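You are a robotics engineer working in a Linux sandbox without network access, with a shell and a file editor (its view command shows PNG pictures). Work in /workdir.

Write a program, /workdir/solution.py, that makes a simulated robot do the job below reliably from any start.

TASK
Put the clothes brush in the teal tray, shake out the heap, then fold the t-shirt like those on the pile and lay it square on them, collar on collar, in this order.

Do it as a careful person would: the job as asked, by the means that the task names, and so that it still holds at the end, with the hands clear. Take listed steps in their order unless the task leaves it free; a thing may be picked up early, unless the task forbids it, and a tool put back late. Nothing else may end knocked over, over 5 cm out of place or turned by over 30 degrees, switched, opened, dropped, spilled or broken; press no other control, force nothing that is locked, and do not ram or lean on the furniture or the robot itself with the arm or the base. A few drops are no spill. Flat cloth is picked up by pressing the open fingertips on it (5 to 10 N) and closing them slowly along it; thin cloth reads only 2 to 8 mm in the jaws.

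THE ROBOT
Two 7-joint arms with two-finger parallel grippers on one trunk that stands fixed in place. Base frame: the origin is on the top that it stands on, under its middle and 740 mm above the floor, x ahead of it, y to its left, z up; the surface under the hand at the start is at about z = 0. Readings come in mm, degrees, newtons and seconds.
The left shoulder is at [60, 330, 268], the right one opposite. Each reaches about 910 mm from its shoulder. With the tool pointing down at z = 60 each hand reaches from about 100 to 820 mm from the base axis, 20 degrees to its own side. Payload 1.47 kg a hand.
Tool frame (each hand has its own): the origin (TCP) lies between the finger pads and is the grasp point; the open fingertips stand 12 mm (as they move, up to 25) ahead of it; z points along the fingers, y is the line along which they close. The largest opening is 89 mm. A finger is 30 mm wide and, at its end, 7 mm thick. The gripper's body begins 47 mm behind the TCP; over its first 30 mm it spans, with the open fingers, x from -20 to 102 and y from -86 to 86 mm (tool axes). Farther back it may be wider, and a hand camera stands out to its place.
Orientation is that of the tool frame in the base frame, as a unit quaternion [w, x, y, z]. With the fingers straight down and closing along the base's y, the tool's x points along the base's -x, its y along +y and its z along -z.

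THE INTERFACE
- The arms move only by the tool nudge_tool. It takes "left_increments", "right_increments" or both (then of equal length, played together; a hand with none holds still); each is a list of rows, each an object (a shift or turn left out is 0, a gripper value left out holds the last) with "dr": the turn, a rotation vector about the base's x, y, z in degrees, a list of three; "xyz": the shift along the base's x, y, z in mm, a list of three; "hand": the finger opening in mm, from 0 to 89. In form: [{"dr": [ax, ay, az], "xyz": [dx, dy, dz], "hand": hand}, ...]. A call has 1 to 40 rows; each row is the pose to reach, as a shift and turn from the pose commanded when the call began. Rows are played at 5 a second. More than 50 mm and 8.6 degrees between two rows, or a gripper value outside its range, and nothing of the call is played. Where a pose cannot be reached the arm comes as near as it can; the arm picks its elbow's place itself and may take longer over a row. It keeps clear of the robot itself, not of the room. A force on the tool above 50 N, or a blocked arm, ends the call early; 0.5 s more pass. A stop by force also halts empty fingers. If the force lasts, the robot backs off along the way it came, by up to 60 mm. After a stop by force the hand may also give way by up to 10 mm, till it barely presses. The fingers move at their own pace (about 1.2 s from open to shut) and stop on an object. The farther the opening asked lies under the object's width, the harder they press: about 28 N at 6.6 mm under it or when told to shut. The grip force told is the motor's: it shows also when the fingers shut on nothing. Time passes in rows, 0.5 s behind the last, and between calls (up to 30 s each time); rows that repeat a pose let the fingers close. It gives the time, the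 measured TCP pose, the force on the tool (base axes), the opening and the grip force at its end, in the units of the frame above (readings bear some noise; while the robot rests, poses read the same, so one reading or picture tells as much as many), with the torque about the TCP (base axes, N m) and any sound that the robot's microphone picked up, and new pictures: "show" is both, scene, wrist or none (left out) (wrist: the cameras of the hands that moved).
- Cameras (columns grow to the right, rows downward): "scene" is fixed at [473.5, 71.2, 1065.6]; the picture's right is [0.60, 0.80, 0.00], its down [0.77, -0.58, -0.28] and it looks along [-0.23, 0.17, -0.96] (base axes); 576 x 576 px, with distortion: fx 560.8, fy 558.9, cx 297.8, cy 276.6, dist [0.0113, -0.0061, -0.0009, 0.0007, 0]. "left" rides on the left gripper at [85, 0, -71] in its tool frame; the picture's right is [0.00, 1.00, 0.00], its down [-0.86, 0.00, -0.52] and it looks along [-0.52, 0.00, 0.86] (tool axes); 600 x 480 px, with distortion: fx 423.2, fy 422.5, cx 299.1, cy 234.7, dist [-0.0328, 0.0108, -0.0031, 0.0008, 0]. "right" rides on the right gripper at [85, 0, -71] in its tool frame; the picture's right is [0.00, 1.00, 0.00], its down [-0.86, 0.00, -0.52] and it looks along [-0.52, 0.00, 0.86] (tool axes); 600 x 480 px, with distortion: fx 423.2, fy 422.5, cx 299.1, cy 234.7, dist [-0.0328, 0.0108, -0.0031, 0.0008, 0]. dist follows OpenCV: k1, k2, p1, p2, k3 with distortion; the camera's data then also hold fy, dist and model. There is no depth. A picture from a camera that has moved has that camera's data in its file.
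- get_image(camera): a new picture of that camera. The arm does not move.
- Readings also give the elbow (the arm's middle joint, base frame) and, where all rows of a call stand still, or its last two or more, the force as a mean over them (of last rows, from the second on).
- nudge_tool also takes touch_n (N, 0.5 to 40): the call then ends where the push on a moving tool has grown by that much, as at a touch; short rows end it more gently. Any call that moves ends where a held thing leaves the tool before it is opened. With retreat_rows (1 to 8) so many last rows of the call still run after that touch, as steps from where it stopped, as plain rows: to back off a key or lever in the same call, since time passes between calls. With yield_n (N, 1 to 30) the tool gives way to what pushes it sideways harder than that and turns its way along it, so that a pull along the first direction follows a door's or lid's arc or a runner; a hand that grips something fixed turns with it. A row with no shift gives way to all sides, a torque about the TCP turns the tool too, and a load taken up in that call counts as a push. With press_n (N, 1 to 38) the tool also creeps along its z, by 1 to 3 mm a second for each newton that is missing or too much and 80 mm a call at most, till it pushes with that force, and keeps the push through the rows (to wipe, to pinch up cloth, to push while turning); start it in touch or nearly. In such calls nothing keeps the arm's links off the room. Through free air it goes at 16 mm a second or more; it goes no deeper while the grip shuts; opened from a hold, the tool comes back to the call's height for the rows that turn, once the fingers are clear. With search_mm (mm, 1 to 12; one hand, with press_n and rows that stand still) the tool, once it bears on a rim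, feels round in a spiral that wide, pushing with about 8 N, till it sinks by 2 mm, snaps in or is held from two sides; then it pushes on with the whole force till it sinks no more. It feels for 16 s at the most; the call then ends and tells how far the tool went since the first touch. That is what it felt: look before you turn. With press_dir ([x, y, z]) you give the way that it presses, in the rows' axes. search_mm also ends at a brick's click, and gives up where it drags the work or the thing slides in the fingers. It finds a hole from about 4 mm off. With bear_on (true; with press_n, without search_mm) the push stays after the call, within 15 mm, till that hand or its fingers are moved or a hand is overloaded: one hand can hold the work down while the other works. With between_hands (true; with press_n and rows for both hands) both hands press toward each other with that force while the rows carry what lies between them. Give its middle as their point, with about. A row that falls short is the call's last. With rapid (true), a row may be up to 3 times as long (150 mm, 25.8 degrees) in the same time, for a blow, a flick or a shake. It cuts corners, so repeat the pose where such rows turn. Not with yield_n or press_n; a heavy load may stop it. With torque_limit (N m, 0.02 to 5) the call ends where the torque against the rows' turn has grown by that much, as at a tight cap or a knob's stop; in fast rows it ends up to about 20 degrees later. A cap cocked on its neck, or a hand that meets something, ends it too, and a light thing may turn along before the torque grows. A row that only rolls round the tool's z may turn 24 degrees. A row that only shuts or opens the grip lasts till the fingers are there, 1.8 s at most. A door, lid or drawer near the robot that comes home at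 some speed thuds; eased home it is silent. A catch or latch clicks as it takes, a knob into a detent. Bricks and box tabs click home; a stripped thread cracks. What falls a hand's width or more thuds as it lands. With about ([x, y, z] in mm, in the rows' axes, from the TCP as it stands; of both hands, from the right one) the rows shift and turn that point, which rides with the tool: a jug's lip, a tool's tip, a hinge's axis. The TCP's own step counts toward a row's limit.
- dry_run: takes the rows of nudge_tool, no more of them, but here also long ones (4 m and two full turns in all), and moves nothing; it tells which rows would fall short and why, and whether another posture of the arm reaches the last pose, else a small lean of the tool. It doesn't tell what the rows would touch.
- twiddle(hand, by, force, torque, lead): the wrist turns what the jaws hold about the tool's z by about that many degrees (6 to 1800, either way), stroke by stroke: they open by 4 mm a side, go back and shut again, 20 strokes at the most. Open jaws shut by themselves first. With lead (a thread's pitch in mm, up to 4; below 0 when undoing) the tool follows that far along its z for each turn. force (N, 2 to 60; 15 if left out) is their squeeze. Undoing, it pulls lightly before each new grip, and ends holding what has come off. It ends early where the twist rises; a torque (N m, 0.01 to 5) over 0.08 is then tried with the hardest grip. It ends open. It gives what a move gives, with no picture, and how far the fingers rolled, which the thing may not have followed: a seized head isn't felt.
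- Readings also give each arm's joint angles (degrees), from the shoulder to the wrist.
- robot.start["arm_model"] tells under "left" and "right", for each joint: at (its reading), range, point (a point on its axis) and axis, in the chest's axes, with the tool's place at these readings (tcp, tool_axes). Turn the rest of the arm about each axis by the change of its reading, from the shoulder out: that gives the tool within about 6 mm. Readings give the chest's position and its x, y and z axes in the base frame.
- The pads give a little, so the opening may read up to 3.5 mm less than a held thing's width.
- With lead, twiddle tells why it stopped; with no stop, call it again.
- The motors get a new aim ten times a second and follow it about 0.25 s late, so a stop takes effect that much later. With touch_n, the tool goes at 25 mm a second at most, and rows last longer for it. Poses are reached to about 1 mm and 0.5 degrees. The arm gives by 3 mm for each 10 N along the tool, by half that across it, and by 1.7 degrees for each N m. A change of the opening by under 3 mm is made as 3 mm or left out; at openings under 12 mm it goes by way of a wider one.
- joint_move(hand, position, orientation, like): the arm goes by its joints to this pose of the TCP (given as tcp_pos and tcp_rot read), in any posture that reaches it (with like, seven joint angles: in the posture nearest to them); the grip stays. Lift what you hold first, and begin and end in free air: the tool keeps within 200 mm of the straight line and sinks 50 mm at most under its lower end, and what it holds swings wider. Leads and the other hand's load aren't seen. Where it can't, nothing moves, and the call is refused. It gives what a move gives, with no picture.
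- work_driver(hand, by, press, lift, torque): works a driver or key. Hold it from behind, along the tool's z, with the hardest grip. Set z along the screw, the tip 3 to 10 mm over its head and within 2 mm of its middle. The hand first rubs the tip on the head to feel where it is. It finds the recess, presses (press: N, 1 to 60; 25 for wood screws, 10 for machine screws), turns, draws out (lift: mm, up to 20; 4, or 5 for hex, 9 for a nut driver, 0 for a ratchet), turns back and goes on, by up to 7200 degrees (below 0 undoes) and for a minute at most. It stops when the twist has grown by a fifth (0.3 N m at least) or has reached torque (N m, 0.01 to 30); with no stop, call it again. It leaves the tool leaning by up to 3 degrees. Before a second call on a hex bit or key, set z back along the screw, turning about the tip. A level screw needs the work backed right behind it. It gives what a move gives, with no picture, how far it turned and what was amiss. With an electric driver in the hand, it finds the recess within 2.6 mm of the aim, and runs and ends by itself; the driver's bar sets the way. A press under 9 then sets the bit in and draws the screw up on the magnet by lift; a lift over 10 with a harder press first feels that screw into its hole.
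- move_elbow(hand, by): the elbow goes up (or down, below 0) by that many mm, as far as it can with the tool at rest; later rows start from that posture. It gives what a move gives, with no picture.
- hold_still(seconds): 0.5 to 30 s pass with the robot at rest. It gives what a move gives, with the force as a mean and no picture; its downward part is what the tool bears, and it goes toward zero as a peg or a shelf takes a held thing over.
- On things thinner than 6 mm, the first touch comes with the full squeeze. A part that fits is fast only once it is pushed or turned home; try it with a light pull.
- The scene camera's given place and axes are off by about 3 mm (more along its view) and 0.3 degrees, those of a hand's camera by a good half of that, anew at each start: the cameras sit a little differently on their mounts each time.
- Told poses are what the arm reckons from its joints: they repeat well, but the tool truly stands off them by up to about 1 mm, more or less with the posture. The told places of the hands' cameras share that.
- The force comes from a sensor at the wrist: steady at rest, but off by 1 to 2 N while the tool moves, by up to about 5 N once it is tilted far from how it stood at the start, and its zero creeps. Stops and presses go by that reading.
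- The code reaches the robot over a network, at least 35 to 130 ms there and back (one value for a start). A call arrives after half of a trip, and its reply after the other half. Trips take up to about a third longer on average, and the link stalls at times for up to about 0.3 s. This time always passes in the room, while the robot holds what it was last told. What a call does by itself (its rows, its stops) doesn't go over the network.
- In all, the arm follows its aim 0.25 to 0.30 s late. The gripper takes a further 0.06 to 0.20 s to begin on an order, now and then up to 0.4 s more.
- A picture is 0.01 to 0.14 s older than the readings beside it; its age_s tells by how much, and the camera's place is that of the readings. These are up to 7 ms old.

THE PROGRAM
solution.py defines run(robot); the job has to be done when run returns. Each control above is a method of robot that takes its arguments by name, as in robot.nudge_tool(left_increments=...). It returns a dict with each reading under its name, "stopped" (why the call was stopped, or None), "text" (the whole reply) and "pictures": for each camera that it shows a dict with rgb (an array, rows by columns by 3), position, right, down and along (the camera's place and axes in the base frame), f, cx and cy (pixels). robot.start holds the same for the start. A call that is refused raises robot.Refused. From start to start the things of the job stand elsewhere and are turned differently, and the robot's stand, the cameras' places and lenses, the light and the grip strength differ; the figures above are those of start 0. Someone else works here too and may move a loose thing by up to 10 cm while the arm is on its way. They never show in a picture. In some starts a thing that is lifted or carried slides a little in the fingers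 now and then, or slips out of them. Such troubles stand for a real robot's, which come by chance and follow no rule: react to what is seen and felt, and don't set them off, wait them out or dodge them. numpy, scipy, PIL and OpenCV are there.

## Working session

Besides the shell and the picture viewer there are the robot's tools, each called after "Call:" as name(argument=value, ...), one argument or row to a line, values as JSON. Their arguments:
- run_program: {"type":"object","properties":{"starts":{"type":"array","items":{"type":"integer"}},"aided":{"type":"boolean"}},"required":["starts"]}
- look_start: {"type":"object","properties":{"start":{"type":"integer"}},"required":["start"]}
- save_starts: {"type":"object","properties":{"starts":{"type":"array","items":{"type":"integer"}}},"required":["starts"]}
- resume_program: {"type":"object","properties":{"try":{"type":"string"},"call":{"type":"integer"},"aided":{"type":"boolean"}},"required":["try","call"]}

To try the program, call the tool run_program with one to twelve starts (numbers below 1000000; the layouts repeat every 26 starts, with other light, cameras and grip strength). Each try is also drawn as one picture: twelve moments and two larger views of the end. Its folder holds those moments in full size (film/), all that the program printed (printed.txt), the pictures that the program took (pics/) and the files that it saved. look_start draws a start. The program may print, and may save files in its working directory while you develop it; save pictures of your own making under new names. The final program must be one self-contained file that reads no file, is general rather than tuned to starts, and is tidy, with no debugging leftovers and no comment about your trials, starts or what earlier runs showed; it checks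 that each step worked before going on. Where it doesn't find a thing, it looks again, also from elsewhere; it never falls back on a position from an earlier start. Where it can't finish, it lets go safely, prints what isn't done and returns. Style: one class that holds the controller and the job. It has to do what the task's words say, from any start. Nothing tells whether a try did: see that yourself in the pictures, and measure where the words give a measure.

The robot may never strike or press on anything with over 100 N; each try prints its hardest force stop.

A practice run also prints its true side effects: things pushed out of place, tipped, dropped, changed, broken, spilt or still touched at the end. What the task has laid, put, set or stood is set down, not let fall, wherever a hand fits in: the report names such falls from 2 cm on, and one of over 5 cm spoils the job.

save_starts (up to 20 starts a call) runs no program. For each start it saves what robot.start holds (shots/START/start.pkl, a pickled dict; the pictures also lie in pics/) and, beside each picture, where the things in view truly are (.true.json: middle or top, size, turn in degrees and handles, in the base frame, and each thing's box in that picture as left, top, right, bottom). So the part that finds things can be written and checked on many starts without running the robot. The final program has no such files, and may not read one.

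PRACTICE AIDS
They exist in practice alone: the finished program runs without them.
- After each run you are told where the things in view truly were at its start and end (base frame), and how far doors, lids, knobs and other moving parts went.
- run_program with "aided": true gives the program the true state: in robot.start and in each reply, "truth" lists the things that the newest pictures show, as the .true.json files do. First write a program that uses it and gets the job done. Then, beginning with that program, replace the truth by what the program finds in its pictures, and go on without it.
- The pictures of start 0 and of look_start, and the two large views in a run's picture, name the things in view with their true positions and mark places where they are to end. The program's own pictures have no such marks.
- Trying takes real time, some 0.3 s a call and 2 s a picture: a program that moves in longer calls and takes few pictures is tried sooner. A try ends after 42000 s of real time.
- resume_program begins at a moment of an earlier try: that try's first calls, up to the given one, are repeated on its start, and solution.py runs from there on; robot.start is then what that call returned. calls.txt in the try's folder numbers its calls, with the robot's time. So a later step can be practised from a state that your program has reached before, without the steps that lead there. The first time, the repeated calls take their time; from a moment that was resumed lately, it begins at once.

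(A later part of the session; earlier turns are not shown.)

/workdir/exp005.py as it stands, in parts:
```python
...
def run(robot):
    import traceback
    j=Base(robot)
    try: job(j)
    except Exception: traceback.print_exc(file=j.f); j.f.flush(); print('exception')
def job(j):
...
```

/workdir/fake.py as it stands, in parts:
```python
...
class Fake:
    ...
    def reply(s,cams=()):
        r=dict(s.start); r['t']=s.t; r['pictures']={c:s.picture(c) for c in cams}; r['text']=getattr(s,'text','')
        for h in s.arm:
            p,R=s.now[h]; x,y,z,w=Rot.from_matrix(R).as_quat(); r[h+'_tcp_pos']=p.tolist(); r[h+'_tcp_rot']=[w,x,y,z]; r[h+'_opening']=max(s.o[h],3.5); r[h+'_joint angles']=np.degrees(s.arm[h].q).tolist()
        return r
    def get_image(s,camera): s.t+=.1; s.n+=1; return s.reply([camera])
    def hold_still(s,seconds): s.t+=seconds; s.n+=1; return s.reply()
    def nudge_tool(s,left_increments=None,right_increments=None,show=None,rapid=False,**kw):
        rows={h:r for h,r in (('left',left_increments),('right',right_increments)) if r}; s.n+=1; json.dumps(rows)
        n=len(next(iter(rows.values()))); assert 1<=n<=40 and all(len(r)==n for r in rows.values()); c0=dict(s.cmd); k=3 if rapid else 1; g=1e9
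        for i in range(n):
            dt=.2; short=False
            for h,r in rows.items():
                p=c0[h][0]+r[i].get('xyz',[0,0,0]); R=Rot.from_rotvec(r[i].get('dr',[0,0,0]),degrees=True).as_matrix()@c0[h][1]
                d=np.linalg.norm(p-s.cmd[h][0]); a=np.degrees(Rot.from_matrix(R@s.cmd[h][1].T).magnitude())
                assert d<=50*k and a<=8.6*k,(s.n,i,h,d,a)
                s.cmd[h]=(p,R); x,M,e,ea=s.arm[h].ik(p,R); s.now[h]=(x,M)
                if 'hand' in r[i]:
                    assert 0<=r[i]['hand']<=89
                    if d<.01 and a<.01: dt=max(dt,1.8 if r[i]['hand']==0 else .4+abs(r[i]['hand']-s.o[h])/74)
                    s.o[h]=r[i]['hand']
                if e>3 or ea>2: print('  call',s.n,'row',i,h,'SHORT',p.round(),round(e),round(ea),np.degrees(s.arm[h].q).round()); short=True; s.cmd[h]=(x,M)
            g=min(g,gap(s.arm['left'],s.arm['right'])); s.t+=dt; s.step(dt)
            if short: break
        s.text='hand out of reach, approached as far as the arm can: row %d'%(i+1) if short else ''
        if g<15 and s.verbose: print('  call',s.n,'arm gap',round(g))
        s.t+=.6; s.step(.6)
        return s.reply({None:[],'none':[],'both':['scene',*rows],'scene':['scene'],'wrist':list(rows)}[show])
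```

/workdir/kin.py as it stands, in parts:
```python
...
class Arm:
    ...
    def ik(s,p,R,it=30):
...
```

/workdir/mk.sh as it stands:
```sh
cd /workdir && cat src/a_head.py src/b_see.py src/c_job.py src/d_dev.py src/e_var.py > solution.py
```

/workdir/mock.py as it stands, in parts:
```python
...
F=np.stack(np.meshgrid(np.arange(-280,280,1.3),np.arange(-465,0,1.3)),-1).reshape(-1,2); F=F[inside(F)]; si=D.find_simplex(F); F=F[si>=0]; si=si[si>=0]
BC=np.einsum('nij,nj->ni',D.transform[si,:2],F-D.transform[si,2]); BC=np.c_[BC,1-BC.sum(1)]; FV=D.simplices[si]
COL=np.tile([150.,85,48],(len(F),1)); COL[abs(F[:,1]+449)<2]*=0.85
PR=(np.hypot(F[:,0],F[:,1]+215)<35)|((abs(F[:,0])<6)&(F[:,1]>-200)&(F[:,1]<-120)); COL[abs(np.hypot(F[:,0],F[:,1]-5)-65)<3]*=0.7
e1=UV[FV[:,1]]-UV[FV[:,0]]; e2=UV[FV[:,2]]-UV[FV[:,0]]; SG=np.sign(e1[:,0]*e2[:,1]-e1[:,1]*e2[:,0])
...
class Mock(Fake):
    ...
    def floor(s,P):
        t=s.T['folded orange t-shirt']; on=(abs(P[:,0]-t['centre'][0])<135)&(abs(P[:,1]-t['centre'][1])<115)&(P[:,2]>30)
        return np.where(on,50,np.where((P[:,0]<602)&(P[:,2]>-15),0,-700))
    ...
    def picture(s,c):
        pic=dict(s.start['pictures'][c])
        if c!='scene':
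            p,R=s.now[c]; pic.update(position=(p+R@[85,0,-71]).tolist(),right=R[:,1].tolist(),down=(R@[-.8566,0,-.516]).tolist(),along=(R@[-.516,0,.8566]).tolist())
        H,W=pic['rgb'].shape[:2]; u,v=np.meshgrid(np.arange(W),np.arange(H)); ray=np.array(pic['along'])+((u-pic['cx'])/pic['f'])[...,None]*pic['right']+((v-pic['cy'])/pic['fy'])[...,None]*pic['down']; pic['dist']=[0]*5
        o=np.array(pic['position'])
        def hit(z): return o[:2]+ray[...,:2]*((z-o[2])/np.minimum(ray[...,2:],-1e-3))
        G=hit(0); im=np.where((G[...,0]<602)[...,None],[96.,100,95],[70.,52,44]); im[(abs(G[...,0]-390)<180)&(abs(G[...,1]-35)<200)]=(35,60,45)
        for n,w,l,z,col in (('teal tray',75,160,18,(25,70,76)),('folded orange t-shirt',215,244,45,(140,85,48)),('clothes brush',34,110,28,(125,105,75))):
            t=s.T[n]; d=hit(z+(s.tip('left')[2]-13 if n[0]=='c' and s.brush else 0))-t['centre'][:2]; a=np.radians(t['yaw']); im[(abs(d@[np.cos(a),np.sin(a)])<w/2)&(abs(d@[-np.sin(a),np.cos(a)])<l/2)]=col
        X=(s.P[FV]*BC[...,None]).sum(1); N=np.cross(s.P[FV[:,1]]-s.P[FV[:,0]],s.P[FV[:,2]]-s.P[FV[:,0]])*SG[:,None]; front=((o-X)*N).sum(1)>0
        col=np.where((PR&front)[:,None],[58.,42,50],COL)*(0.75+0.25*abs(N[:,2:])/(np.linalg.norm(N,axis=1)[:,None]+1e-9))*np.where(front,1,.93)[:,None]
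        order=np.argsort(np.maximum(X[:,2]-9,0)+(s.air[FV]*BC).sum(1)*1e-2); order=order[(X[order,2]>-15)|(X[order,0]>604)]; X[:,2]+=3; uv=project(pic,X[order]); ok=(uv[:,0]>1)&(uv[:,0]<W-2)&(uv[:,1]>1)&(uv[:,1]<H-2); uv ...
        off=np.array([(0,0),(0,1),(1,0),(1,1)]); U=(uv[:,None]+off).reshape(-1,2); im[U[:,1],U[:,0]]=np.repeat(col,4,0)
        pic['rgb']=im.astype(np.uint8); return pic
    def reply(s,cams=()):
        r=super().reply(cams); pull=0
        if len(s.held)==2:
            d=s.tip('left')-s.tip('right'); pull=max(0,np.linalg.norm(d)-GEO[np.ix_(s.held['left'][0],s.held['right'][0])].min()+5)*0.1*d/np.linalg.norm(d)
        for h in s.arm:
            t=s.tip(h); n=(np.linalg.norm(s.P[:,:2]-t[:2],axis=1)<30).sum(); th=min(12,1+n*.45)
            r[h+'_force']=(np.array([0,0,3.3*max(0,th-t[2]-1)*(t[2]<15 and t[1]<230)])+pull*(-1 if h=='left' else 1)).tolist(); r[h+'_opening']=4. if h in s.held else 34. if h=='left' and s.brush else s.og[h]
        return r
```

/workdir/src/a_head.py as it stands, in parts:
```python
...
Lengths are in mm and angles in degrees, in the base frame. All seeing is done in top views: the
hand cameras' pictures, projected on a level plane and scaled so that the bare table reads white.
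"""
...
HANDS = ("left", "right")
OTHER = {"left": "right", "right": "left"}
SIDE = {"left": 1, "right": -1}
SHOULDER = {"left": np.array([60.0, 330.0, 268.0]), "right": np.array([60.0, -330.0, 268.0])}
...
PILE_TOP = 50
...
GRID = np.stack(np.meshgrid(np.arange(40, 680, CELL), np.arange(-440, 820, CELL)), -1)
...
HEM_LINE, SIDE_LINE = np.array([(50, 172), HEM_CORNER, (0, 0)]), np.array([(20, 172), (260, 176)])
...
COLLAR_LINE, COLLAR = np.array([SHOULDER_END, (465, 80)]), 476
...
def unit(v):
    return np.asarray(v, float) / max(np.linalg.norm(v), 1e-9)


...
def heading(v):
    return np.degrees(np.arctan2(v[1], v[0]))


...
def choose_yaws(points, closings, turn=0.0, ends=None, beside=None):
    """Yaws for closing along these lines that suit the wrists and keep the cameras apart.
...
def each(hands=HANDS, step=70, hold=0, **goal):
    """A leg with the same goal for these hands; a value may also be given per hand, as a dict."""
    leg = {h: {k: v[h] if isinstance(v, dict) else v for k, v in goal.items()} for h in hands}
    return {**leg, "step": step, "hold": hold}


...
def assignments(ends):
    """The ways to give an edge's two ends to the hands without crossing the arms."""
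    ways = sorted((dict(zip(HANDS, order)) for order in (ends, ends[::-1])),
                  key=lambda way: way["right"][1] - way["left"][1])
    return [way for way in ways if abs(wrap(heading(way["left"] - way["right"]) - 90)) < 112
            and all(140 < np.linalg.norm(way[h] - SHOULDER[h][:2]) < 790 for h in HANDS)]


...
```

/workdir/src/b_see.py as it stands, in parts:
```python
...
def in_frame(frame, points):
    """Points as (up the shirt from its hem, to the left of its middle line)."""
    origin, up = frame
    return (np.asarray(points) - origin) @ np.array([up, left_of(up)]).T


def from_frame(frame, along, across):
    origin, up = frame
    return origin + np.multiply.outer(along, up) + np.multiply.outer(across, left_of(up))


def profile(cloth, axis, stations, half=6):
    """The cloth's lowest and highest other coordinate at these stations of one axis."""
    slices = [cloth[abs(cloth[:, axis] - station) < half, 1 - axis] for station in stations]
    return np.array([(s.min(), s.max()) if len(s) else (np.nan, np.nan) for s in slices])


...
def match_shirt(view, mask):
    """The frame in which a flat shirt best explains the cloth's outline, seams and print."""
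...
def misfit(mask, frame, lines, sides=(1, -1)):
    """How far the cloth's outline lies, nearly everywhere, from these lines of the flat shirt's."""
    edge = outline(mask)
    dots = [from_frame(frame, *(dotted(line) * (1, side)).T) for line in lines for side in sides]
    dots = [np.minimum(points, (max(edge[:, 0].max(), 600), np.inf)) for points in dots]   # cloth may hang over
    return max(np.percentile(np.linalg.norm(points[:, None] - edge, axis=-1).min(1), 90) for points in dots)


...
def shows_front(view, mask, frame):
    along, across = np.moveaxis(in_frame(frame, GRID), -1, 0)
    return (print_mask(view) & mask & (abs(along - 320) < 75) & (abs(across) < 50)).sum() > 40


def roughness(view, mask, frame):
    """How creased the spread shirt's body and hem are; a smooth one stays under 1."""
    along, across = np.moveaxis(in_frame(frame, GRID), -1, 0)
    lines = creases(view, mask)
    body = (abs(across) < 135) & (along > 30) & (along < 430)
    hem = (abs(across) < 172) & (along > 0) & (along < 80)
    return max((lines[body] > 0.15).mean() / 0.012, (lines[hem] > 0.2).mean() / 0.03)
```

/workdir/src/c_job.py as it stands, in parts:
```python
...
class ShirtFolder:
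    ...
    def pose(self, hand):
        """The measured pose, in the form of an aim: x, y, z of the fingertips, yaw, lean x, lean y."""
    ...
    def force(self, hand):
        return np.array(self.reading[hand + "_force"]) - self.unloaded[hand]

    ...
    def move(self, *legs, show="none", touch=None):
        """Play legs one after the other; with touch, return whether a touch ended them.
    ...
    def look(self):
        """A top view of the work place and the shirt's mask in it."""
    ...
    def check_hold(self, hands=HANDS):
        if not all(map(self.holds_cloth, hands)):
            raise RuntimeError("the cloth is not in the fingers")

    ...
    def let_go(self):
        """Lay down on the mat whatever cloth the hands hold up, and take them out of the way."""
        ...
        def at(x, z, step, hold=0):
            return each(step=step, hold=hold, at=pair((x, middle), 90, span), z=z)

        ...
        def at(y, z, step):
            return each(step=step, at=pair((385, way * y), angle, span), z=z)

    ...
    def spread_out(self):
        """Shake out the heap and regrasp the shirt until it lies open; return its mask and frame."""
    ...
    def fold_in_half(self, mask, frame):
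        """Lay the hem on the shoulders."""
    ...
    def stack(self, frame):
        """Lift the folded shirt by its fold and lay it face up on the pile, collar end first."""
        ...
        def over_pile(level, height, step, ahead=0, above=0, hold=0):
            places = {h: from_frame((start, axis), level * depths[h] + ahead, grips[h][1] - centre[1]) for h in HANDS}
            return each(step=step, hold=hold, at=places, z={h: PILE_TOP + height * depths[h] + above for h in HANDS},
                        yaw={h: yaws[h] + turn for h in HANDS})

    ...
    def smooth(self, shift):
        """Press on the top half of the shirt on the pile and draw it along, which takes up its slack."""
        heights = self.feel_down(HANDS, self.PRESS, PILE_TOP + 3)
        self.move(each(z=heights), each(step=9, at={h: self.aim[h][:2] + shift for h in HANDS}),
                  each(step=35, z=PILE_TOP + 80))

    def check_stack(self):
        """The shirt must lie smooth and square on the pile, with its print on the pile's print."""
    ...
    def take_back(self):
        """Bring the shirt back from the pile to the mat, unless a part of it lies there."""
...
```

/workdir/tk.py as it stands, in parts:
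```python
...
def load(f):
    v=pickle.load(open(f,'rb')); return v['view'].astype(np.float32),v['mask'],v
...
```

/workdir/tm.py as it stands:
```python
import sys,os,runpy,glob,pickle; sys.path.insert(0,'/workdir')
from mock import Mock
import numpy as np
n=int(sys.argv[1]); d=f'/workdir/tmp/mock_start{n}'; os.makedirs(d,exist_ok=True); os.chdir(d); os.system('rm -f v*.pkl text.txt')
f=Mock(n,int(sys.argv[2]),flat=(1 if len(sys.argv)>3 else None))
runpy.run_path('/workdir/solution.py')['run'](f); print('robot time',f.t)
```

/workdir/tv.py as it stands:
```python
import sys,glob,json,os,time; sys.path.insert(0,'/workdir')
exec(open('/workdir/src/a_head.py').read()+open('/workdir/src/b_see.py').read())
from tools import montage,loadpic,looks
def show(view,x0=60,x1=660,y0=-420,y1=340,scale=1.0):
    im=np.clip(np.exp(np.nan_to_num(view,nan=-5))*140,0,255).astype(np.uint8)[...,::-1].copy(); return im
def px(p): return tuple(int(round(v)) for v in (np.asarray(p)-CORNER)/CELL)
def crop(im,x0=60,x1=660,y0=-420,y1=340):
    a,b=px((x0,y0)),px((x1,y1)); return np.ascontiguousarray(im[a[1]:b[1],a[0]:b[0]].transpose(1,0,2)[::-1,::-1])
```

```bash
cd /workdir && python3 -c "
import json
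for t in json.load(open('shots/0/pics/000_scene.true.json'))['things']: print(t)
"; cat runs/009_start25/log.txt | cut -c1-170 | tail -42; cat t7.py sv2.py fv.py
```

```text
{'name': 'clothes brush', 'centre': [487.0, 251.0, 15.0], 'size': [34.0, 110.0, 30.0], 'yaw': 73.0, 'tilt': 0, 'foot_top_z': [0.0, 30.0], 'box': [358, 356, 394, 416]}
{'name': 'teal tray', 'top': [361.0, 646.0, 4.0], 'size': [68.0, 152.0], 'yaw': 85.0}
{'name': 'orange t-shirt', 'centre': [438.0, 11.0, 37.0], 'corners': [[419.0, 124.0, 9.0], [324.0, 72.0, 2.0], [462.0, -84.0, 7.0], [546.0, -58.0, 11.0]], 'top_z': 132.0, 'own_corners': [[521.0, 2.0, 2.0], [430.0, -15.0, 2.0], [420.0, 113.0, 1.0], [495.0, -63.0, 1.0]], 'lies_open': 0.17, 'neck': [342.0, 75.0, 2.0], 'box': [209, 387, 305, 524]}
{'name': 'folded orange t-shirt', 'centre': [374.0, 460.0, 40.0], 'size': [215.0, 244.0, 21.0], 'yaw': 91.0, 'tilt': 0, 'foot_top_z': [30.0, 50.0], 'box': [349, 204, 500, 343]}
{'name': 'folded orange t-shirt', 'centre': [377.0, 456.0, 19.0], 'size': [215.0, 244.0, 21.0], 'yaw': 88.0, 'tilt': 0, 'foot_top_z': [7.0, 31.0], 'box': [349, 257, 495, 349]}
{'name': 'shirt board', 'centre': [377.0, 458.0, 5.0], 'size': [240.0, 300.0, 9.0], 'yaw': 90.0, 'tilt': 0, 'foot_top_z': [0.0, 9.0], 'box': [327, 189, 517, 374]}
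{'name': 'teal tray', 'centre': [361.0, 646.0, 10.0], 'size': [75.0, 160.0, 20.0], 'yaw': 85.0, 'tilt': 0, 'foot_top_z': [0.0, 20.0], 'box': [448, 177, 526, 258]}
{'name': 'yellow duster', 'centre': [118.0, 658.0, 22.0], 'corners': [[240.0, 691.0, 22.0], [4.0, 677.0, 4.0], [-4.0, 639.0, 21.0], [232.0, 625.0, 0.0]], 'top_z': 62.0, 'own_corners': [[-4.0, 639.0, 21.0], [58.0, 664.0, 0.0], [226.0, 642.0, 2.0], [251.0, 664.0, 25.0]], 'lies_open': 0.2, 'box': [369, 86, 464, 178]}
#21 57/1661 tail v03 | l [392,279,192] o4.0 Fz-0.4 r [370,-251,396] o88.8 Fz0.3
#22 61/1861 pressed | l [392,279,191] o4.0 Fz-0.4 r [402,-141,2] o44.0 Fz4.8
#23 64/2043 pinched | l [392,279,191] o4.0 Fz-0.4 r [424,-140,110] o3.6 Fz-0.5
#24 67/2157 stretch 429 0.1 | l [401,194,490] o4.0 Fz-0.5 r [401,-233,490] o3.6 Fz-0.2
#25 68/2186 stretch 459 0.6 | l [401,209,489] o4.0 Fz-0.6 r [401,-249,489] o3.6 Fz-0.2
#26 68/2212 stretch 477 0.4 | l [401,219,490] o4.0 Fz-0.7 r [401,-258,490] o3.6 Fz-0.2
#27 69/2242 stretch 507 1.0 | l [401,233,490] o4.0 Fz-0.5 r [401,-273,490] o3.6 Fz-0.4
#28 70/2271 stretch 525 1.2 | l [401,242,490] o4.0 Fz-0.3 r [400,-282,490] o3.6 Fz-0.2
#29 71/2297 stretch 543 1.8 | l [401,251,490] o4.0 Fz-0.4 r [401,-291,490] o3.6 Fz-0.5
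#33 84/2648 state v04 shoulders 13.0 ([127,161] [0.78,-0.63]) | l [371,260,490] o88.4 Fz0.0 r [371,-300,491] o88.8 Fz0.0
#33 84/2648 open? 0 (241 214 5) 0.1 | l [371,260,490] o88.4 Fz0.0 r [371,-300,491] o88.8 Fz0.0
#34 88/2673 pressed | l [555,7,2] o40.0 Fz4.1 r [369,-217,2] o40.8 Fz6.6
#35 92/2824 pinched | l [400,127,490] o3.2 Fz-0.5 r [399,-166,489] o2.4 Fz-0.6
#35 92/2824 stretch 293 0.4 | l [400,127,490] o3.2 Fz-0.5 r [399,-166,489] o2.4 Fz-0.6
#36 93/2850 stretch 323 4.4 | l [399,139,491] o3.2 Fz-0.3 r [399,-179,490] o2.4 Fz-0.3
#40 106/3271 state v05 hem -8.0 ([574,12] [-1,-0.04]) | l [370,260,490] o88.8 Fz0.0 r [370,-300,490] o88.8 Fz0.0
#40 106/3271 open? 1 (4 6 14) 0.4 | l [370,260,490] o88.8 Fz0.0 r [370,-300,490] o88.8 Fz0.0
#41 112/3314 pressed | l [564,169,2] o39.6 Fz4.3 r [572,-143,2] o40.0 Fz5.1
#42 116/3527 pinched | l [400,136,490] o3.2 Fz-0.4 r [400,-176,489] o3.6 Fz-0.6
#42 116/3527 stretch 312 0.6 | l [400,136,490] o3.2 Fz-0.4 r [400,-176,489] o3.6 Fz-0.6
#43 117/3558 stretch 330 1.0 | l [400,145,490] o3.2 Fz-0.4 r [400,-184,490] o3.6 Fz-0.4
#44 118/3591 stretch 348 2.9 | l [399,153,490] o3.2 Fz-0.4 r [399,-193,489] o3.6 Fz-0.8
#48 130/3966 state v06 shoulders 20.0 ([127,5] [1,-0.01]) | l [370,260,490] o88.8 Fz0.0 r [370,-300,490] o88.8 Fz0.0
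#48 130/3966 open? 0 (7 6 12) 0.0 | l [370,260,490] o88.8 Fz0.0 r [370,-300,490] o88.8 Fz0.0
#49 135/4010 pressed | l [526,204,3] o40.8 Fz6.5 r [136,174,2] o40.4 Fz5.7
#50 138/4150 pinched | l [524,40,10] o3.2 Fz1.2 r [135,81,9] o2.8 Fz0.8
#52 143/4251 side v07 ([127,5] [1,-0.01]) | l [369,260,490] o88.4 Fz0.0 r [369,-300,490] o88.4 Fz0.0
#53 146/4285 pressed | l [136,-165,2] o40.0 Fz5.0 r [514,-213,3] o40.4 Fz5.7
#54 150/4489 pinched | l [137,-71,13] o2.8 Fz0.6 r [515,-29,12] o4.8 Fz0.7
#56 155/4598 side v08 ([127,5] [1,-0.01]) | l [371,260,491] o88.4 Fz0.0 r [369,-301,490] o88.8 Fz0.0
#57 158/4631 pressed | l [128,88,4] o44.0 Fz4.0 r [126,-76,4] o44.4 Fz2.7
#58 164/4925 pinched | l [561,83,15] o4.0 Fz0.1 r [560,-80,16] o3.6 Fz0.7
#61 171/5064 packet v09 ([127,5] [1,-0.01]) | l [370,260,490] o88.8 Fz0.0 r [370,-300,490] o88.8 Fz0.0
#61 171/5064 plan 244.2 [498,479] 276.2 -4.8 78.7 612.0 46 | l [370,260,490] o88.8 Fz0.0 r [370,-300,490] o88.8 Fz0.0
#62 174/5110 pressed | l [381,75,4] o46.8 Fz8.6 r [381,-80,4] o46.8 Fz7.1
#63 175/5161 half | l [385,75,6] o34.8 Fz10.2 r [386,-80,5] o34.4 Fz7.9
#64 176/5264 scooped | l [401,75,9] o9.2 Fz5.8 r [400,-79,10] o8.0 Fz8.1
#65 178/5320 raised | l [416,76,52] o8.8 Fz-0.4 r [414,-81,52] o7.2 Fz0.2
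#66 180/5442 lifted | l [593,75,272] o8.4 Fz-0.2 r [592,-83,272] o6.8 Fz0.1
#69 184/5627 above | l [267,514,290] o8.4 Fz-0.3 r [269,357,290] o6.8 Fz-0.4
#72 188/5826 down | l [482,514,66] o8.8 Fz5.2 r [483,357,68] o6.8 Fz3.9
#77 195/5956 final v10 ([406,435] [1,0]) | l [400,545,450] o88.8 Fz0.0 r [371,-99,350] o88.8 Fz0.1
from tv import *
import pickle
ims=[];lab=[]
def see_pile(p,height=42):
    mask = morph(cloth_mask(top_view([p], height)) & (GRID[..., 1] > 230), cv2.MORPH_OPEN, 30)
    pile = find_rectangle(mask, (205, 290), (185, 260))
    if abs(pile["axis"][1]) > abs(pile["axis"][0]): pile.update(axis=left_of(pile["axis"]), length=pile["width"], width=pile["length"])
    pile["axis"] = pile["axis"] * np.sign(pile["axis"][0]); return pile
def local(view,fr):
    a,b=np.meshgrid(np.arange(160,-160,-1.),np.arange(150,-150,-1.),indexing='ij'); P=from_frame(fr,a,b)
    im=np.dstack([sample(np.nan_to_num(view[...,k],nan=-5),P) for k in range(3)]); im=np.clip(np.exp(im)*170,0,255).astype(np.uint8)[...,::-1].copy()
    for s in (1,-1): im[160+s*122,::6]=255; im[::6,150+s*107]=255
    return im
for s in (25,10,16,18,20,24,8):
    d=f'runs/009_start{s}'; fs=[f for f in sorted(glob.glob(d+'/pics/*_left.png'))]
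    ps=[p for p in map(loadpic,fs[-30:]) if abs(p['position'][1]-630)<6 and p['position'][2]>500]
    pile=see_pile(ps[-2]); fr=(pile['middle'],pile['axis'])
    for p,h in ((ps[-2],50),(ps[-1],68)):
        v=top_view([p],h); m=blobs(morph(cloth_mask(v)&(GRID[...,1]>230),cv2.MORPH_OPEN,8))[0]; pm=blobs(print_mask(v)&m)[0]
        c=in_frame(fr,GRID[pm]); u=np.linalg.svd(c-c.mean(0),full_matrices=False)[2][0]; o=in_frame(fr,GRID[m])
        print(s,h,'print',c.mean(0).round(),pm.sum(),round(wrap(heading(u),180)),'ext',o.min(0).round(),o.max(0).round(),round(pile['length']),round(pile['width']))
        if h>60 or s==25: ims.append(local(v,fr)); lab.append(str(s))
montage(ims,4,'tmp/m.png',labels=lab)
"""python3 sv2.py OUT cols scale filter dirs... : closer montage of the folding views"""
from tv import *
import pickle,re
out,cols,scale,flt=sys.argv[1],int(sys.argv[2]),float(sys.argv[3]),sys.argv[4]; ims=[];lab=[]
for d in sys.argv[5:]:
    for f in sorted(glob.glob(d+'/v*.pkl')):
        v=pickle.load(open(f,'rb'))
        if not re.search(flt,v['what']): continue
        im=show(v['view'].astype(np.float32))
        fr=[r for r in v['rest'] if isinstance(r,tuple)][0]
        if v['what'].startswith(('final','pile')): P=[from_frame(fr,a*122,b*107) for a,b in ((1,1),(1,-1),(-1,-1),(-1,1))]
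        else: P=[from_frame(fr,a,b*107) for a,b in ((465,1),(465,-1),(0,-1),(0,1))]
        for a,b in zip(P,P[1:]+P[:1]):
            for k in np.linspace(0,1,16): 
                q=px(a+(b-a)*k)
                if 0<=q[0]<im.shape[1]: im[q[1],q[0]]=(255,255,255)
        for p in v['pts']: cv2.circle(im,px(p),3,(255,255,0),1)
        c=np.mean(P,0)
        if v['what'].startswith(('final','pile')): im=crop(im,c[0]-170,c[0]+170,c[1]-160,c[1]+160)
        elif v['what'].startswith('pack'): im=crop(im,c[0]-50,min(c[0]+290,678),c[1]-160,c[1]+160)
        else: im=crop(im,80,660,c[1]-160,c[1]+160)
        ims.append(cv2.resize(im,None,fx=scale,fy=scale,interpolation=cv2.INTER_AREA if scale<1 else cv2.INTER_CUBIC)); lab.append('%s %s %s'%(d.split('start')[-1],f[-6:-4],v['what'][:4]))
montage(ims,cols,out,labels=lab); print(len(ims))
"""python3 fv.py OUT cols width  dir:call,call..[:hand] ... : montage of dev hand-camera frames"""
import sys,glob,cv2
from tools import montage
ims=[];lab=[]; w=int(sys.argv[3])
for a in sys.argv[4:]:
    p=a.split(':'); d=glob.glob('runs/'+p[0].replace('_','_start'))[0]
    for c in p[1].split(','):
        for f in sorted(glob.glob(f'{d}/f{int(c):03d}_[{p[2] if len(p)>2 else "lr"}].jpg') if c.isdigit() else glob.glob(f'{d}/n_{c}.png')):
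            im=cv2.convertScaleAbs(cv2.imread(f),alpha=1.4); ims.append(cv2.resize(im,(w,w*im.shape[0]//im.shape[1]),interpolation=cv2.INTER_AREA)); lab.append(p[0][4:]+' '+f.split('/')[-1][:-4])
montage(ims,int(sys.argv[2]),sys.argv[1],labels=lab); print(len(ims))
```

```bash
cd /workdir && python3 t7.py >/dev/null; cp tmp/m.png tmp/m1.png; python3 sv2.py tmp/m2.png 7 1.3 'pack' runs/009_start25 runs/009_start10 runs/009_start16 runs/009_start18 runs/009_start20 runs/009_start24 runs/009_start8; ls tmp/m1.png tmp/m2.png
```

```text
7
tmp/m1.png
tmp/m2.png
```

View /workdir/tmp/m1.png

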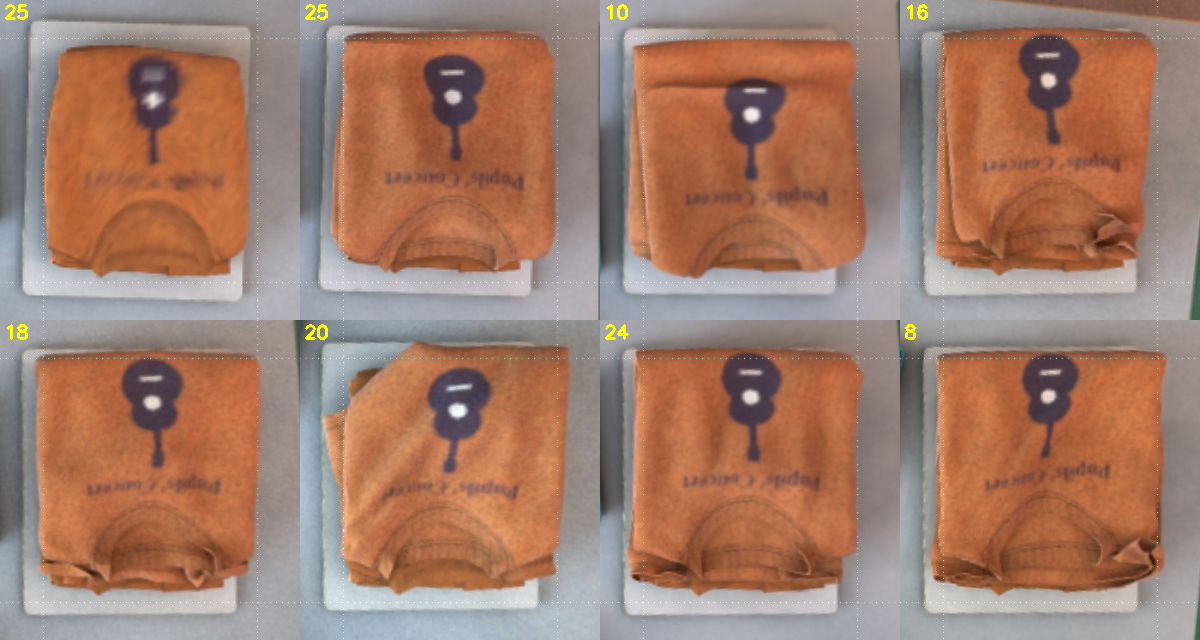

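View /workdir/tmp/m2.png

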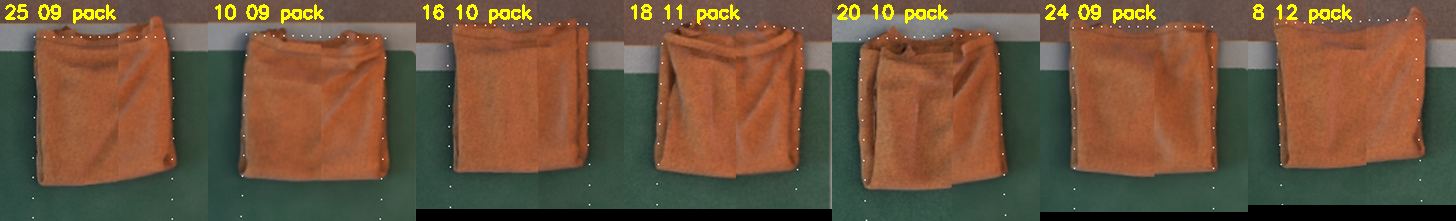

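```bash
cd /workdir && python3 - <<'E'
import re
p='src/a_head.py'; s=open(p).read()
s=s.replace("""            and all(140 < np.linalg.norm(way[h] - SHOULDER[h][:2]) < 790 for h in HANDS)]""",
"""            and all(140 < np.linalg.norm(way[h] - SHOULDER[h][:2]) < 790
                    and np.linalg.norm(way[h] - SHOULDER[OTHER[h]][:2]) > 185 for h in HANDS)]""")
open(p,'w').write(s)
p='fake.py'; s=open(p).read()
s=s.replace("    def hold_still(","""    def dry_run(s,**kw): s.n+=1; json.dumps(kw); return dict(text='every row is in reach',pictures={})
    def joint_move(s,hand,position,orientation,like):
        w,x,y,z=orientation; s.cmd[hand]=s.now[hand]=(np.array(position),Rot.from_quat([x,y,z,w]).as_matrix()); s.arm[hand].q=np.radians(like); s.arm[hand].ik(*s.cmd[hand]); s.t+=2; s.n+=1; return s.reply()
    def hold_still(""",1)
s=s.replace("r['text']=getattr(s,'text','')","r['text']=getattr(s,'text',''); r['stopped']=None")
open(p,'w').write(s)
p='mock.py'; s=open(p).read()
s=s.replace("        X=(s.P[FV]*BC","""        t=s.T['folded orange t-shirt']; a=np.radians(t['yaw']-90); im[np.linalg.norm(hit(50)-t['centre'][:2]-69.5*np.array([np.cos(a),np.sin(a)]),axis=-1)<30]=(58,42,50)
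        X=(s.P[FV]*BC""",1)
s=s.replace("PR=(np.hypot(F[:,0],F[:,1]+215)<35)|((abs(F[:,0])<6)&(F[:,1]>-200)&(F[:,1]<-120))","PR=(np.hypot(F[:,0],F[:,1]+170)<30)|((abs(F[:,0])<6)&(F[:,1]>-160)&(F[:,1]<-90))")
s=s.replace("3.3*max(0,th-t[2]-1)*(t[2]<15 and t[1]<230)","3.3*max(0,th+s.floor(np.array([[t[0],t[1],40.]]))[0]-t[2]-1)*(t[0]<600)")
open(p,'w').write(s)
E
cat > src/d_dev.py <<'E'


# ================================================================ development only
import os, time, traceback, pickle
class Spy:
    def __init__(s, robot, dev): s.r=robot; s.dev=dev; s.start=robot.start; s.Refused=robot.Refused; s.n=0
    def shot(s,c='left'):
        p=s.get_image(camera=c)['pictures'][c]; cv2.imwrite('f%03d_%s.jpg'%(s.n,c[0]),np.asarray(p['rgb'])[...,::-1])
    def __getattr__(s, name):
        def call(**kw):
            if time.time()-s.dev.t0>s.dev.CAP: raise TimeoutError
            if s.dev.film and kw.get('show')=='none': kw['show']='wrist'
            r=getattr(s.r,name)(**kw); s.n+=1
            if s.dev.film and name=='nudge_tool':
                for c,p in r['pictures'].items(): cv2.imwrite('f%03d_%s.jpg'%(s.n,c[0]),np.asarray(p['rgb'])[...,::-1])
            with open('text.txt','a') as f: print('#',s.n,name,'\n',r['text'],file=f)
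            return r
        return call
class Dev(ShirtFolder):
    CAP=9600; film=False; HIGH=None; BACK=False
    def __init__(s, robot):
        s.f=open('log.txt','w'); s.t0=time.time(); s.k=0
        super().__init__(Spy(robot,s))
    def fold_sides(s,*a): s.film=True; return super().fold_sides(*a)
    def lies_open(s,view,mask,frame,p):
        s.note('open?',int(shows_front(view,mask,frame)),[round(misfit(mask,frame,[l])) for l in (HEM_LINE,SIDE_LINE,COLLAR_LINE)],round(roughness(view,mask,frame),1))
        return super().lies_open(view,mask,frame,p)
    def put_down(s,over_pile,axis):
        if not s.HIGH: return super().put_down(over_pile,axis)
        ahead,above=s.HIGH
        s.move(over_pile(0,1,20,-22,-12),over_pile(0.5,0.58,30),over_pile(0.7,0.38,30),over_pile(1,0,15,ahead,above))
        s.note('down'); s.check_hold(); at={h:s.aim[h][:2] for h in HANDS}
        s.move(each(step=7,at={h:at[h]+20*axis for h in HANDS},opening=40),each(step=12,at={h:at[h]+(38-ahead)*axis for h in HANDS},z=PILE_TOP+28))
        s.move(each(step=35,z=PILE_TOP+80))
    def wipe(s,shift):
        fr=s.pile['frame']; at={h:from_frame(fr,75,SIDE[h]*72) for h in HANDS}; yaws=choose_yaws(at,{h:fr[1] for h in HANDS})
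        s.move(each(step=100,at=at,z=190,yaw=yaws,opening=30),each(step=40,z=95),each(step=12,z=PILE_TOP+20))
        s.smooth(from_frame((np.zeros(2),fr[1]),*shift))
    def fold_and_stack(s):
        mask,frame=s.spread_out(); s.leeway=100
        s.fold_in_half(s.fold_sides(mask,frame),frame); s.stack(frame); s.check_stack()
        if np.linalg.norm(s.shift)>9:
            s.PRESS=4; s.wipe(-s.shift-4*unit(s.shift)); s.check_stack()
        if s.BACK:
            s.film=False; s.let_go(); s.take_back(); s.spread_out()
    def note(s, what, *a):
        r=s.reading; truth=[t for t in r.get('truth',[]) if 't-shirt' in t['name']]
        if a and isinstance(a[0],np.ndarray) and a[0].ndim==3:
            view,mask,pts=a[:3]; a=a[3:]; s.k+=1
            pickle.dump(dict(what=what,call=s.robot.n,t=r['t'],view=view.astype(np.float16),mask=mask,pts=pts,rest=a,truth=truth,pile=s.pile),open('v%02d.pkl'%s.k,'wb')); a=('v%02d'%s.k,*a)
        def fmt(x):
            if isinstance(x,(tuple,list)): return '('+' '.join(map(fmt,x))+')'
            if isinstance(x,np.ndarray): return str(np.round(x,2 if abs(x).max()<2 else 0).tolist()).replace('.0,',',').replace('.0]',']').replace(' ','')
            return '%.1f'%x if isinstance(x,float) else str(x)
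        print('#%d %.0f/%.0f'%(s.robot.n,r['t'],time.time()-s.t0),what,*map(fmt,a),'|',*['%s %s o%.1f Fz%.1f'%(h[0],fmt(s.pose(h)[:3]),r[h+'_opening'],s.force(h)[2]) for h in HANDS],file=s.f,flush=True)
        if truth: print(s.robot.n,what,truth,file=open('truth.txt','a'))
        if what in ('lifted','above','down') : s.robot.shot('scene')
def run(robot):
    j=Dev(robot); n=int(os.getcwd().split('start')[-1])
    try: variant(j,n); j.run()
    except TimeoutError: print('timeout',file=j.f,flush=True)
    except Exception: traceback.print_exc(file=j.f); j.f.flush(); print('exception')
E
cat > src/e_var.py <<'E'
P5={}; P3=dict(PRESS=3,DRAG=24); H36=dict(HIGH=(-22,36),HEM_TO=470); H55=dict(HIGH=(-38,55),HEM_TO=470)
VARIANTS={21:{**P5,'BACK':True},28:P5,29:P5,33:{**P5,'BACK':True},22:P3,37:P3,23:H36,30:H36,35:{**H36,'BACK':True},31:H55,39:H55,27:H55}
def variant(j,n):
    j.__dict__.update(VARIANTS.get(n,{})); j.note('variant',VARIANTS.get(n))
    if os.environ.get('MOCKFLAT'):
        def flat():
            view,mask=j.look(); return mask,match_shirt(view,mask)
        j.spread_out=flat
E
sh mk.sh; (MOCKFLAT=1 timeout 500 python3 tm.py 21 1 flat > tmp/o1.txt 2>&1 & MOCKFLAT=1 timeout 500 python3 tm.py 23 1 flat > tmp/o2.txt 2>&1; wait); cat tmp/o1.txt tmp/o2.txt; cut -c1-170 tmp/mock_start21/log.txt; cut -c1-170 tmp/mock_start23/log.txt | tail -12
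```

```text
robot time 118.30000000000061
robot time 83.50000000000041
#0 0/0 variant {'BACK': True} | l [416,432,348] o88.8 Fz0.0 r [389,48,314] o88.8 Fz0.0
#5 13/2 pressed | l [465,267,0] o40.0 Fz7.3 r [144,164,0] o40.0 Fz7.4
#6 15/2 pinched | l [465,247,1] o4.0 Fz15.4 r [144,144,1] o4.0 Fz11.0
#7 18/3 landed | l [464,-15,10] o4.0 Fz-0.0 r [144,90,9] o4.0 Fz0.0
#9 22/3 side v01 ([123,0] [1,-0]) | l [370,260,490] o89.0 Fz0.0 r [370,-300,490] o89.0 Fz0.0
#10 25/3 pressed | l [143,-160,0] o40.0 Fz7.4 r [464,-261,0] o40.0 Fz7.3
#11 27/4 pinched | l [143,-140,1] o4.0 Fz11.0 r [464,-241,1] o4.0 Fz15.4
#12 30/4 landed | l [143,-94,9] o4.0 Fz0.0 r [465,5,17] o4.0 Fz-0.0
#14 34/5 side v02 ([123,0] [1,-0]) | l [370,260,490] o89.0 Fz0.0 r [370,-300,490] o89.0 Fz0.0
#14 34/5 sides 19.2 | l [370,260,490] o89.0 Fz0.0 r [370,-300,490] o89.0 Fz0.0
#15 37/5 pressed | l [136,94,3] o44.0 Fz7.9 r [132,-98,3] o44.0 Fz3.5
#16 38/5 pinched | l [158,94,4] o4.0 Fz19.8 r [154,-98,3] o4.0 Fz21.3
#17 42/6 landed | l [560,92,19] o4.0 Fz-0.0 r [561,-100,19] o4.0 Fz0.0
#19 46/7 packet v03 ([123,0] [1,-0]) | l [370,260,490] o89.0 Fz0.0 r [370,-300,490] o89.0 Fz0.0
#19 46/7 sides 5.3 | l [370,260,490] o89.0 Fz0.0 r [370,-300,490] o89.0 Fz0.0
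#19 46/7 plan [248,245] [94,-89] 466.9 | l [370,260,490] o89.0 Fz0.0 r [370,-300,490] o89.0 Fz0.0
#21 51/7 pressed | l [381,93,2] o46.0 Fz21.2 r [377,-90,2] o46.0 Fz25.7
#22 53/7 scooped | l [401,93,7] o4.0 Fz13.5 r [397,-90,7] o4.0 Fz13.6
#23 56/8 lifted | l [590,93,266] o4.0 Fz0.1 r [589,-91,271] o4.0 Fz-0.1
#25 60/9 above | l [268,524,286] o4.0 Fz0.1 r [282,342,289] o4.0 Fz-0.1
#27 64/9 down | l [478,539,65] o4.0 Fz-0.0 r [494,357,65] o4.0 Fz0.0
#33 68/11 pressed | l [496,540,51] o40.0 Fz11.5 r [512,358,55] o40.0 Fz11.9
#36 75/11 final v04 ([416,443] [1,0.07]) [-6,22] [-33,5] | l [416,545,450] o89.0 Fz0.0 r [370,-100,350] o89.0 Fz0.0
#40 80/12 pressed | l [486,520,60] o30.0 Fz2.8 r [496,376,60] o30.0 Fz4.9
#43 87/12 final v05 ([416,443] [1,0.07]) [-6,22] [-33,5] | l [416,545,450] o89.0 Fz0.0 r [370,-100,350] o89.0 Fz0.0
#54 102/14 pressed | l [379,410,52] o44.0 Fz11.1 r [370,-420,380] o89.0 Fz0.0
#55 104/14 pinched | l [377,432,54] o4.0 Fz18.4 r [370,-420,380] o89.0 Fz0.0
#17 42/6 landed | l [566,92,19] o4.0 Fz-0.0 r [567,-100,19] o4.0 Fz0.0
#19 46/7 packet v03 ([123,0] [1,-0]) | l [370,260,490] o89.0 Fz0.0 r [370,-300,490] o89.0 Fz0.0
#19 46/7 sides 9.1 | l [370,260,490] o89.0 Fz0.0 r [370,-300,490] o89.0 Fz0.0
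#19 46/7 plan [250,251] [94,-90] 478.3 | l [370,260,490] o89.0 Fz0.0 r [370,-300,490] o89.0 Fz0.0
#21 51/7 pressed | l [383,93,2] o46.0 Fz19.7 r [383,-91,2] o46.0 Fz25.7
#22 53/7 scooped | l [403,93,7] o4.0 Fz13.5 r [403,-91,7] o4.0 Fz13.6
#23 56/8 lifted | l [590,93,264] o4.0 Fz-0.0 r [589,-91,263] o4.0 Fz0.0
#25 60/9 above | l [286,546,284] o4.0 Fz-0.0 r [277,363,283] o4.0 Fz0.0
#27 63/9 down | l [480,536,86] o4.0 Fz-0.0 r [469,352,86] o4.0 Fz0.0
#32 71/10 final v04 ([421,447] [1,-0.05]) [8,18] [8,7] | l [421,545,450] o89.0 Fz0.0 r [370,-100,350] o89.0 Fz0.0
#38 78/11 pressed | l [500,515,56] o30.0 Fz4.0 r [492,371,53] o30.0 Fz12.5
#41 84/12 final v05 ([421,447] [1,-0.05]) [8,18] [8,7] | l [421,545,450] o89.0 Fz0.0 r [370,-100,350] o89.0 Fz0.0
```

```bash
cd /workdir && cat tv.py | head -30; cat > t10.py <<'E'
from tv import *
import pickle,sys
for d in sys.argv[1:]:
    for f in sorted(glob.glob(d+'/v*.pkl')):
        v=pickle.load(open(f,'rb')); view=v['view'].astype(np.float32); mask=v['mask']; w=v['what']
        fr=[r for r in v['rest'] if isinstance(r,tuple)]
        if not fr: continue
        fr=fr[0]
        if w=='state' and fr[1][0]>0.9 and abs(fr[0][1])<90:
            cloth=in_frame(fr,GRID[mask]); sl=cloth[abs(cloth[:,0]-360)<80,1]
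            print(f[5:-4],'state',fr[0].round(),round(heading(fr[1])),'front',int(shows_front(view,mask,fr)),[round(misfit(mask,fr,[l])) for l in (HEM_LINE,SIDE_LINE,COLLAR_LINE)],'sleeves',round(sl.max()),round(sl.min()),'rough %.1f'%roughness(view,mask,fr))
        if w.startswith(('side','tuck','pack')):
            cloth=in_frame(fr,GRID[mask]); sides=profile(cloth,0,range(280,430,20))*(-1,1); e=sides-207/2-3
            print('   ',f[-7:-4],w,'err R',e[:,0].min().round(),e[:,0].max().round(),'L',e[:,1].min().round(),e[:,1].max().round(), 'all',cloth[:,1].min().round(),cloth[:,1].max().round(),*(['folds',profile(cloth,1,(80,-80),10)[:,0].round()] if w.startswith('pack') else []))
E
python3 t10.py runs/009_start* 2>&1 | grep -v Warn
```

```text
import sys,glob,json,os,time; sys.path.insert(0,'/workdir')
exec(open('/workdir/src/a_head.py').read()+open('/workdir/src/b_see.py').read())
from tools import montage,loadpic,looks
def show(view,x0=60,x1=660,y0=-420,y1=340,scale=1.0):
    im=np.clip(np.exp(np.nan_to_num(view,nan=-5))*140,0,255).astype(np.uint8)[...,::-1].copy(); return im
def px(p): return tuple(int(round(v)) for v in (np.asarray(p)-CORNER)/CELL)
def crop(im,x0=60,x1=660,y0=-420,y1=340):
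    a,b=px((x0,y0)),px((x1,y1)); return np.ascontiguousarray(im[a[1]:b[1],a[0]:b[0]].transpose(1,0,2)[::-1,::-1])
009_start10/v06 state [124.  -1.] -1 front 0 [4, 11, 3] sleeves 215 -205 rough 0.0
    v07 side err R 60.0 101.0 L -9.0 -2.0 all -207.0 109.0
    v08 side err R -2.0 8.0 L -7.0 -0.0 all -118.0 109.0
    v09 packet err R 2.0 12.0 L -8.0 -2.0 all -118.0 110.0 folds [250. 250.]
Traceback (most recent call last):
  File "/workdir/t10.py", line 11, in <module>
    print(f[5:-4],'state',fr[0].round(),round(heading(fr[1])),'front',int(shows_front(view,mask,fr)),[round(misfit(mask,fr,[l])) for l in (HEM_LINE,SIDE_LINE,COLLAR_LINE)],'sleeves',round(sl.max()),round(sl.min()),'rough %.1f'%roughness(view,mask,fr))
                                                                                                                                                                                            ~~~~~~^^
ValueError: zero-size array to reduction operation maximum which has no identity
```

```bash
cd /workdir && sed -i 's/sl=cloth\[abs(cloth\[:,0\]-360)<80,1\]/sl=np.r_[0,cloth[abs(cloth[:,0]-360)<80,1]]/' t10.py; python3 t10.py runs/009_start* 2>&1 | grep -v Warn
```

```text
009_start10/v06 state [124.  -1.] -1 front 0 [4, 11, 3] sleeves 215 -205 rough 0.0
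    v07 side err R 60.0 101.0 L -9.0 -2.0 all -207.0 109.0
    v08 side err R -2.0 8.0 L -7.0 -0.0 all -118.0 109.0
    v09 packet err R 2.0 12.0 L -8.0 -2.0 all -118.0 110.0 folds [250. 250.]
009_start12/v01 state [399. -82.] 24 front 0 [153, 143, 207] sleeves 0 0 rough 3.6
009_start12/v06 state [116.  -1.] -3 front 0 [6, 6, 3] sleeves 248 -178 rough 0.2
    v07 side err R 63.0 72.0 L -2.0 4.0 all -179.0 113.0
009_start16/v06 state [167.  -2.] -1 front 0 [3, 3, 14] sleeves 215 -219 rough 0.1
009_start16/v07 state [174.   4.] 1 front 0 [6, 5, 11] sleeves 214 -216 rough 0.0
    v08 side err R 76.0 110.0 L -23.0 -13.0 all -216.0 104.0
    v09 side err R -2.0 -1.0 L -17.0 -9.0 all -107.0 104.0
    v10 packet err R -2.0 1.0 L -14.0 -9.0 all -111.0 98.0 folds [243. 247.]
009_start17/v01 state [399. -82.] 24 front 0 [147, 138, 209] sleeves 0 0 rough 3.5
009_start17/v06 state [322.  89.] -21 front 0 [209, 215, 113] sleeves 0 -92 rough 0.8
009_start18/v06 state [171.   1.] 0 front 0 [3, 3, 12] sleeves 216 -216 rough 0.0
009_start18/v07 state [168.   1.] 0 front 0 [5, 3, 12] sleeves 220 -216 rough 0.0
009_start18/v08 state [173.   0.] -2 front 0 [5, 4, 8] sleeves 220 -218 rough 0.0
    v09 side err R 84.0 112.0 L -3.0 -0.0 all -218.0 109.0
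    v10 side err R -0.0 3.0 L -1.0 2.0 all -111.0 110.0
    v11 packet err R 1.0 5.0 L 0.0 2.0 all -112.0 111.0 folds [241. 246.]
009_start20/v07 state [112.  -2.] 2 front 0 [5, 10, 5] sleeves 217 -231 rough 0.0
    v08 side err R 67.0 125.0 L -4.0 0.0 all -231.0 108.0
    v09 side err R -3.0 0.0 L -4.0 3.0 all -110.0 109.0
    v10 packet err R -1.0 4.0 L -2.0 2.0 all -112.0 109.0 folds [237. 245.]
009_start24/v06 state [170.  -3.] 0 front 0 [7, 7, 12] sleeves 222 -216 rough 0.0
    v07 side err R 73.0 112.0 L -4.0 -2.0 all -218.0 109.0
    v08 side err R 2.0 4.0 L -3.0 -1.0 all -114.0 109.0
    v09 packet err R 3.0 8.0 L -8.0 2.0 all -114.0 110.0 folds [246. 246.]
009_start25/v06 state [127.   5.] -1 front 0 [7, 6, 10] sleeves 213 -225 rough 0.0
    v07 side err R 66.0 118.0 L -15.0 -5.0 all -225.0 108.0
    v08 side err R -14.0 -6.0 L -11.0 -4.0 all -104.0 107.0
    v09 packet err R -4.0 6.0 L -14.0 -3.0 all -112.0 105.0 folds [240. 258.]
009_start8/v01 state [359. -60.] 6 front 0 [162, 176, 129] sleeves 0 0 rough 2.4
009_start8/v09 state [179.  -4.] 2 front 0 [7, 5, 8] sleeves 208 -257 rough 0.0
    v10 side err R 70.0 150.0 L -11.0 -7.0 all -259.0 105.0
    v11 side err R 1.0 5.0 L -3.0 -0.0 all -124.0 106.0
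    v12 packet err R 3.0 12.0 L -3.0 -0.0 all -124.0 110.0 folds [245. 253.]
```

```bash
cd /workdir && cp -r src src_v3 && python3 -c "import ast;ast.parse(open('solution.py').read())"
```

```text
(no output)
```

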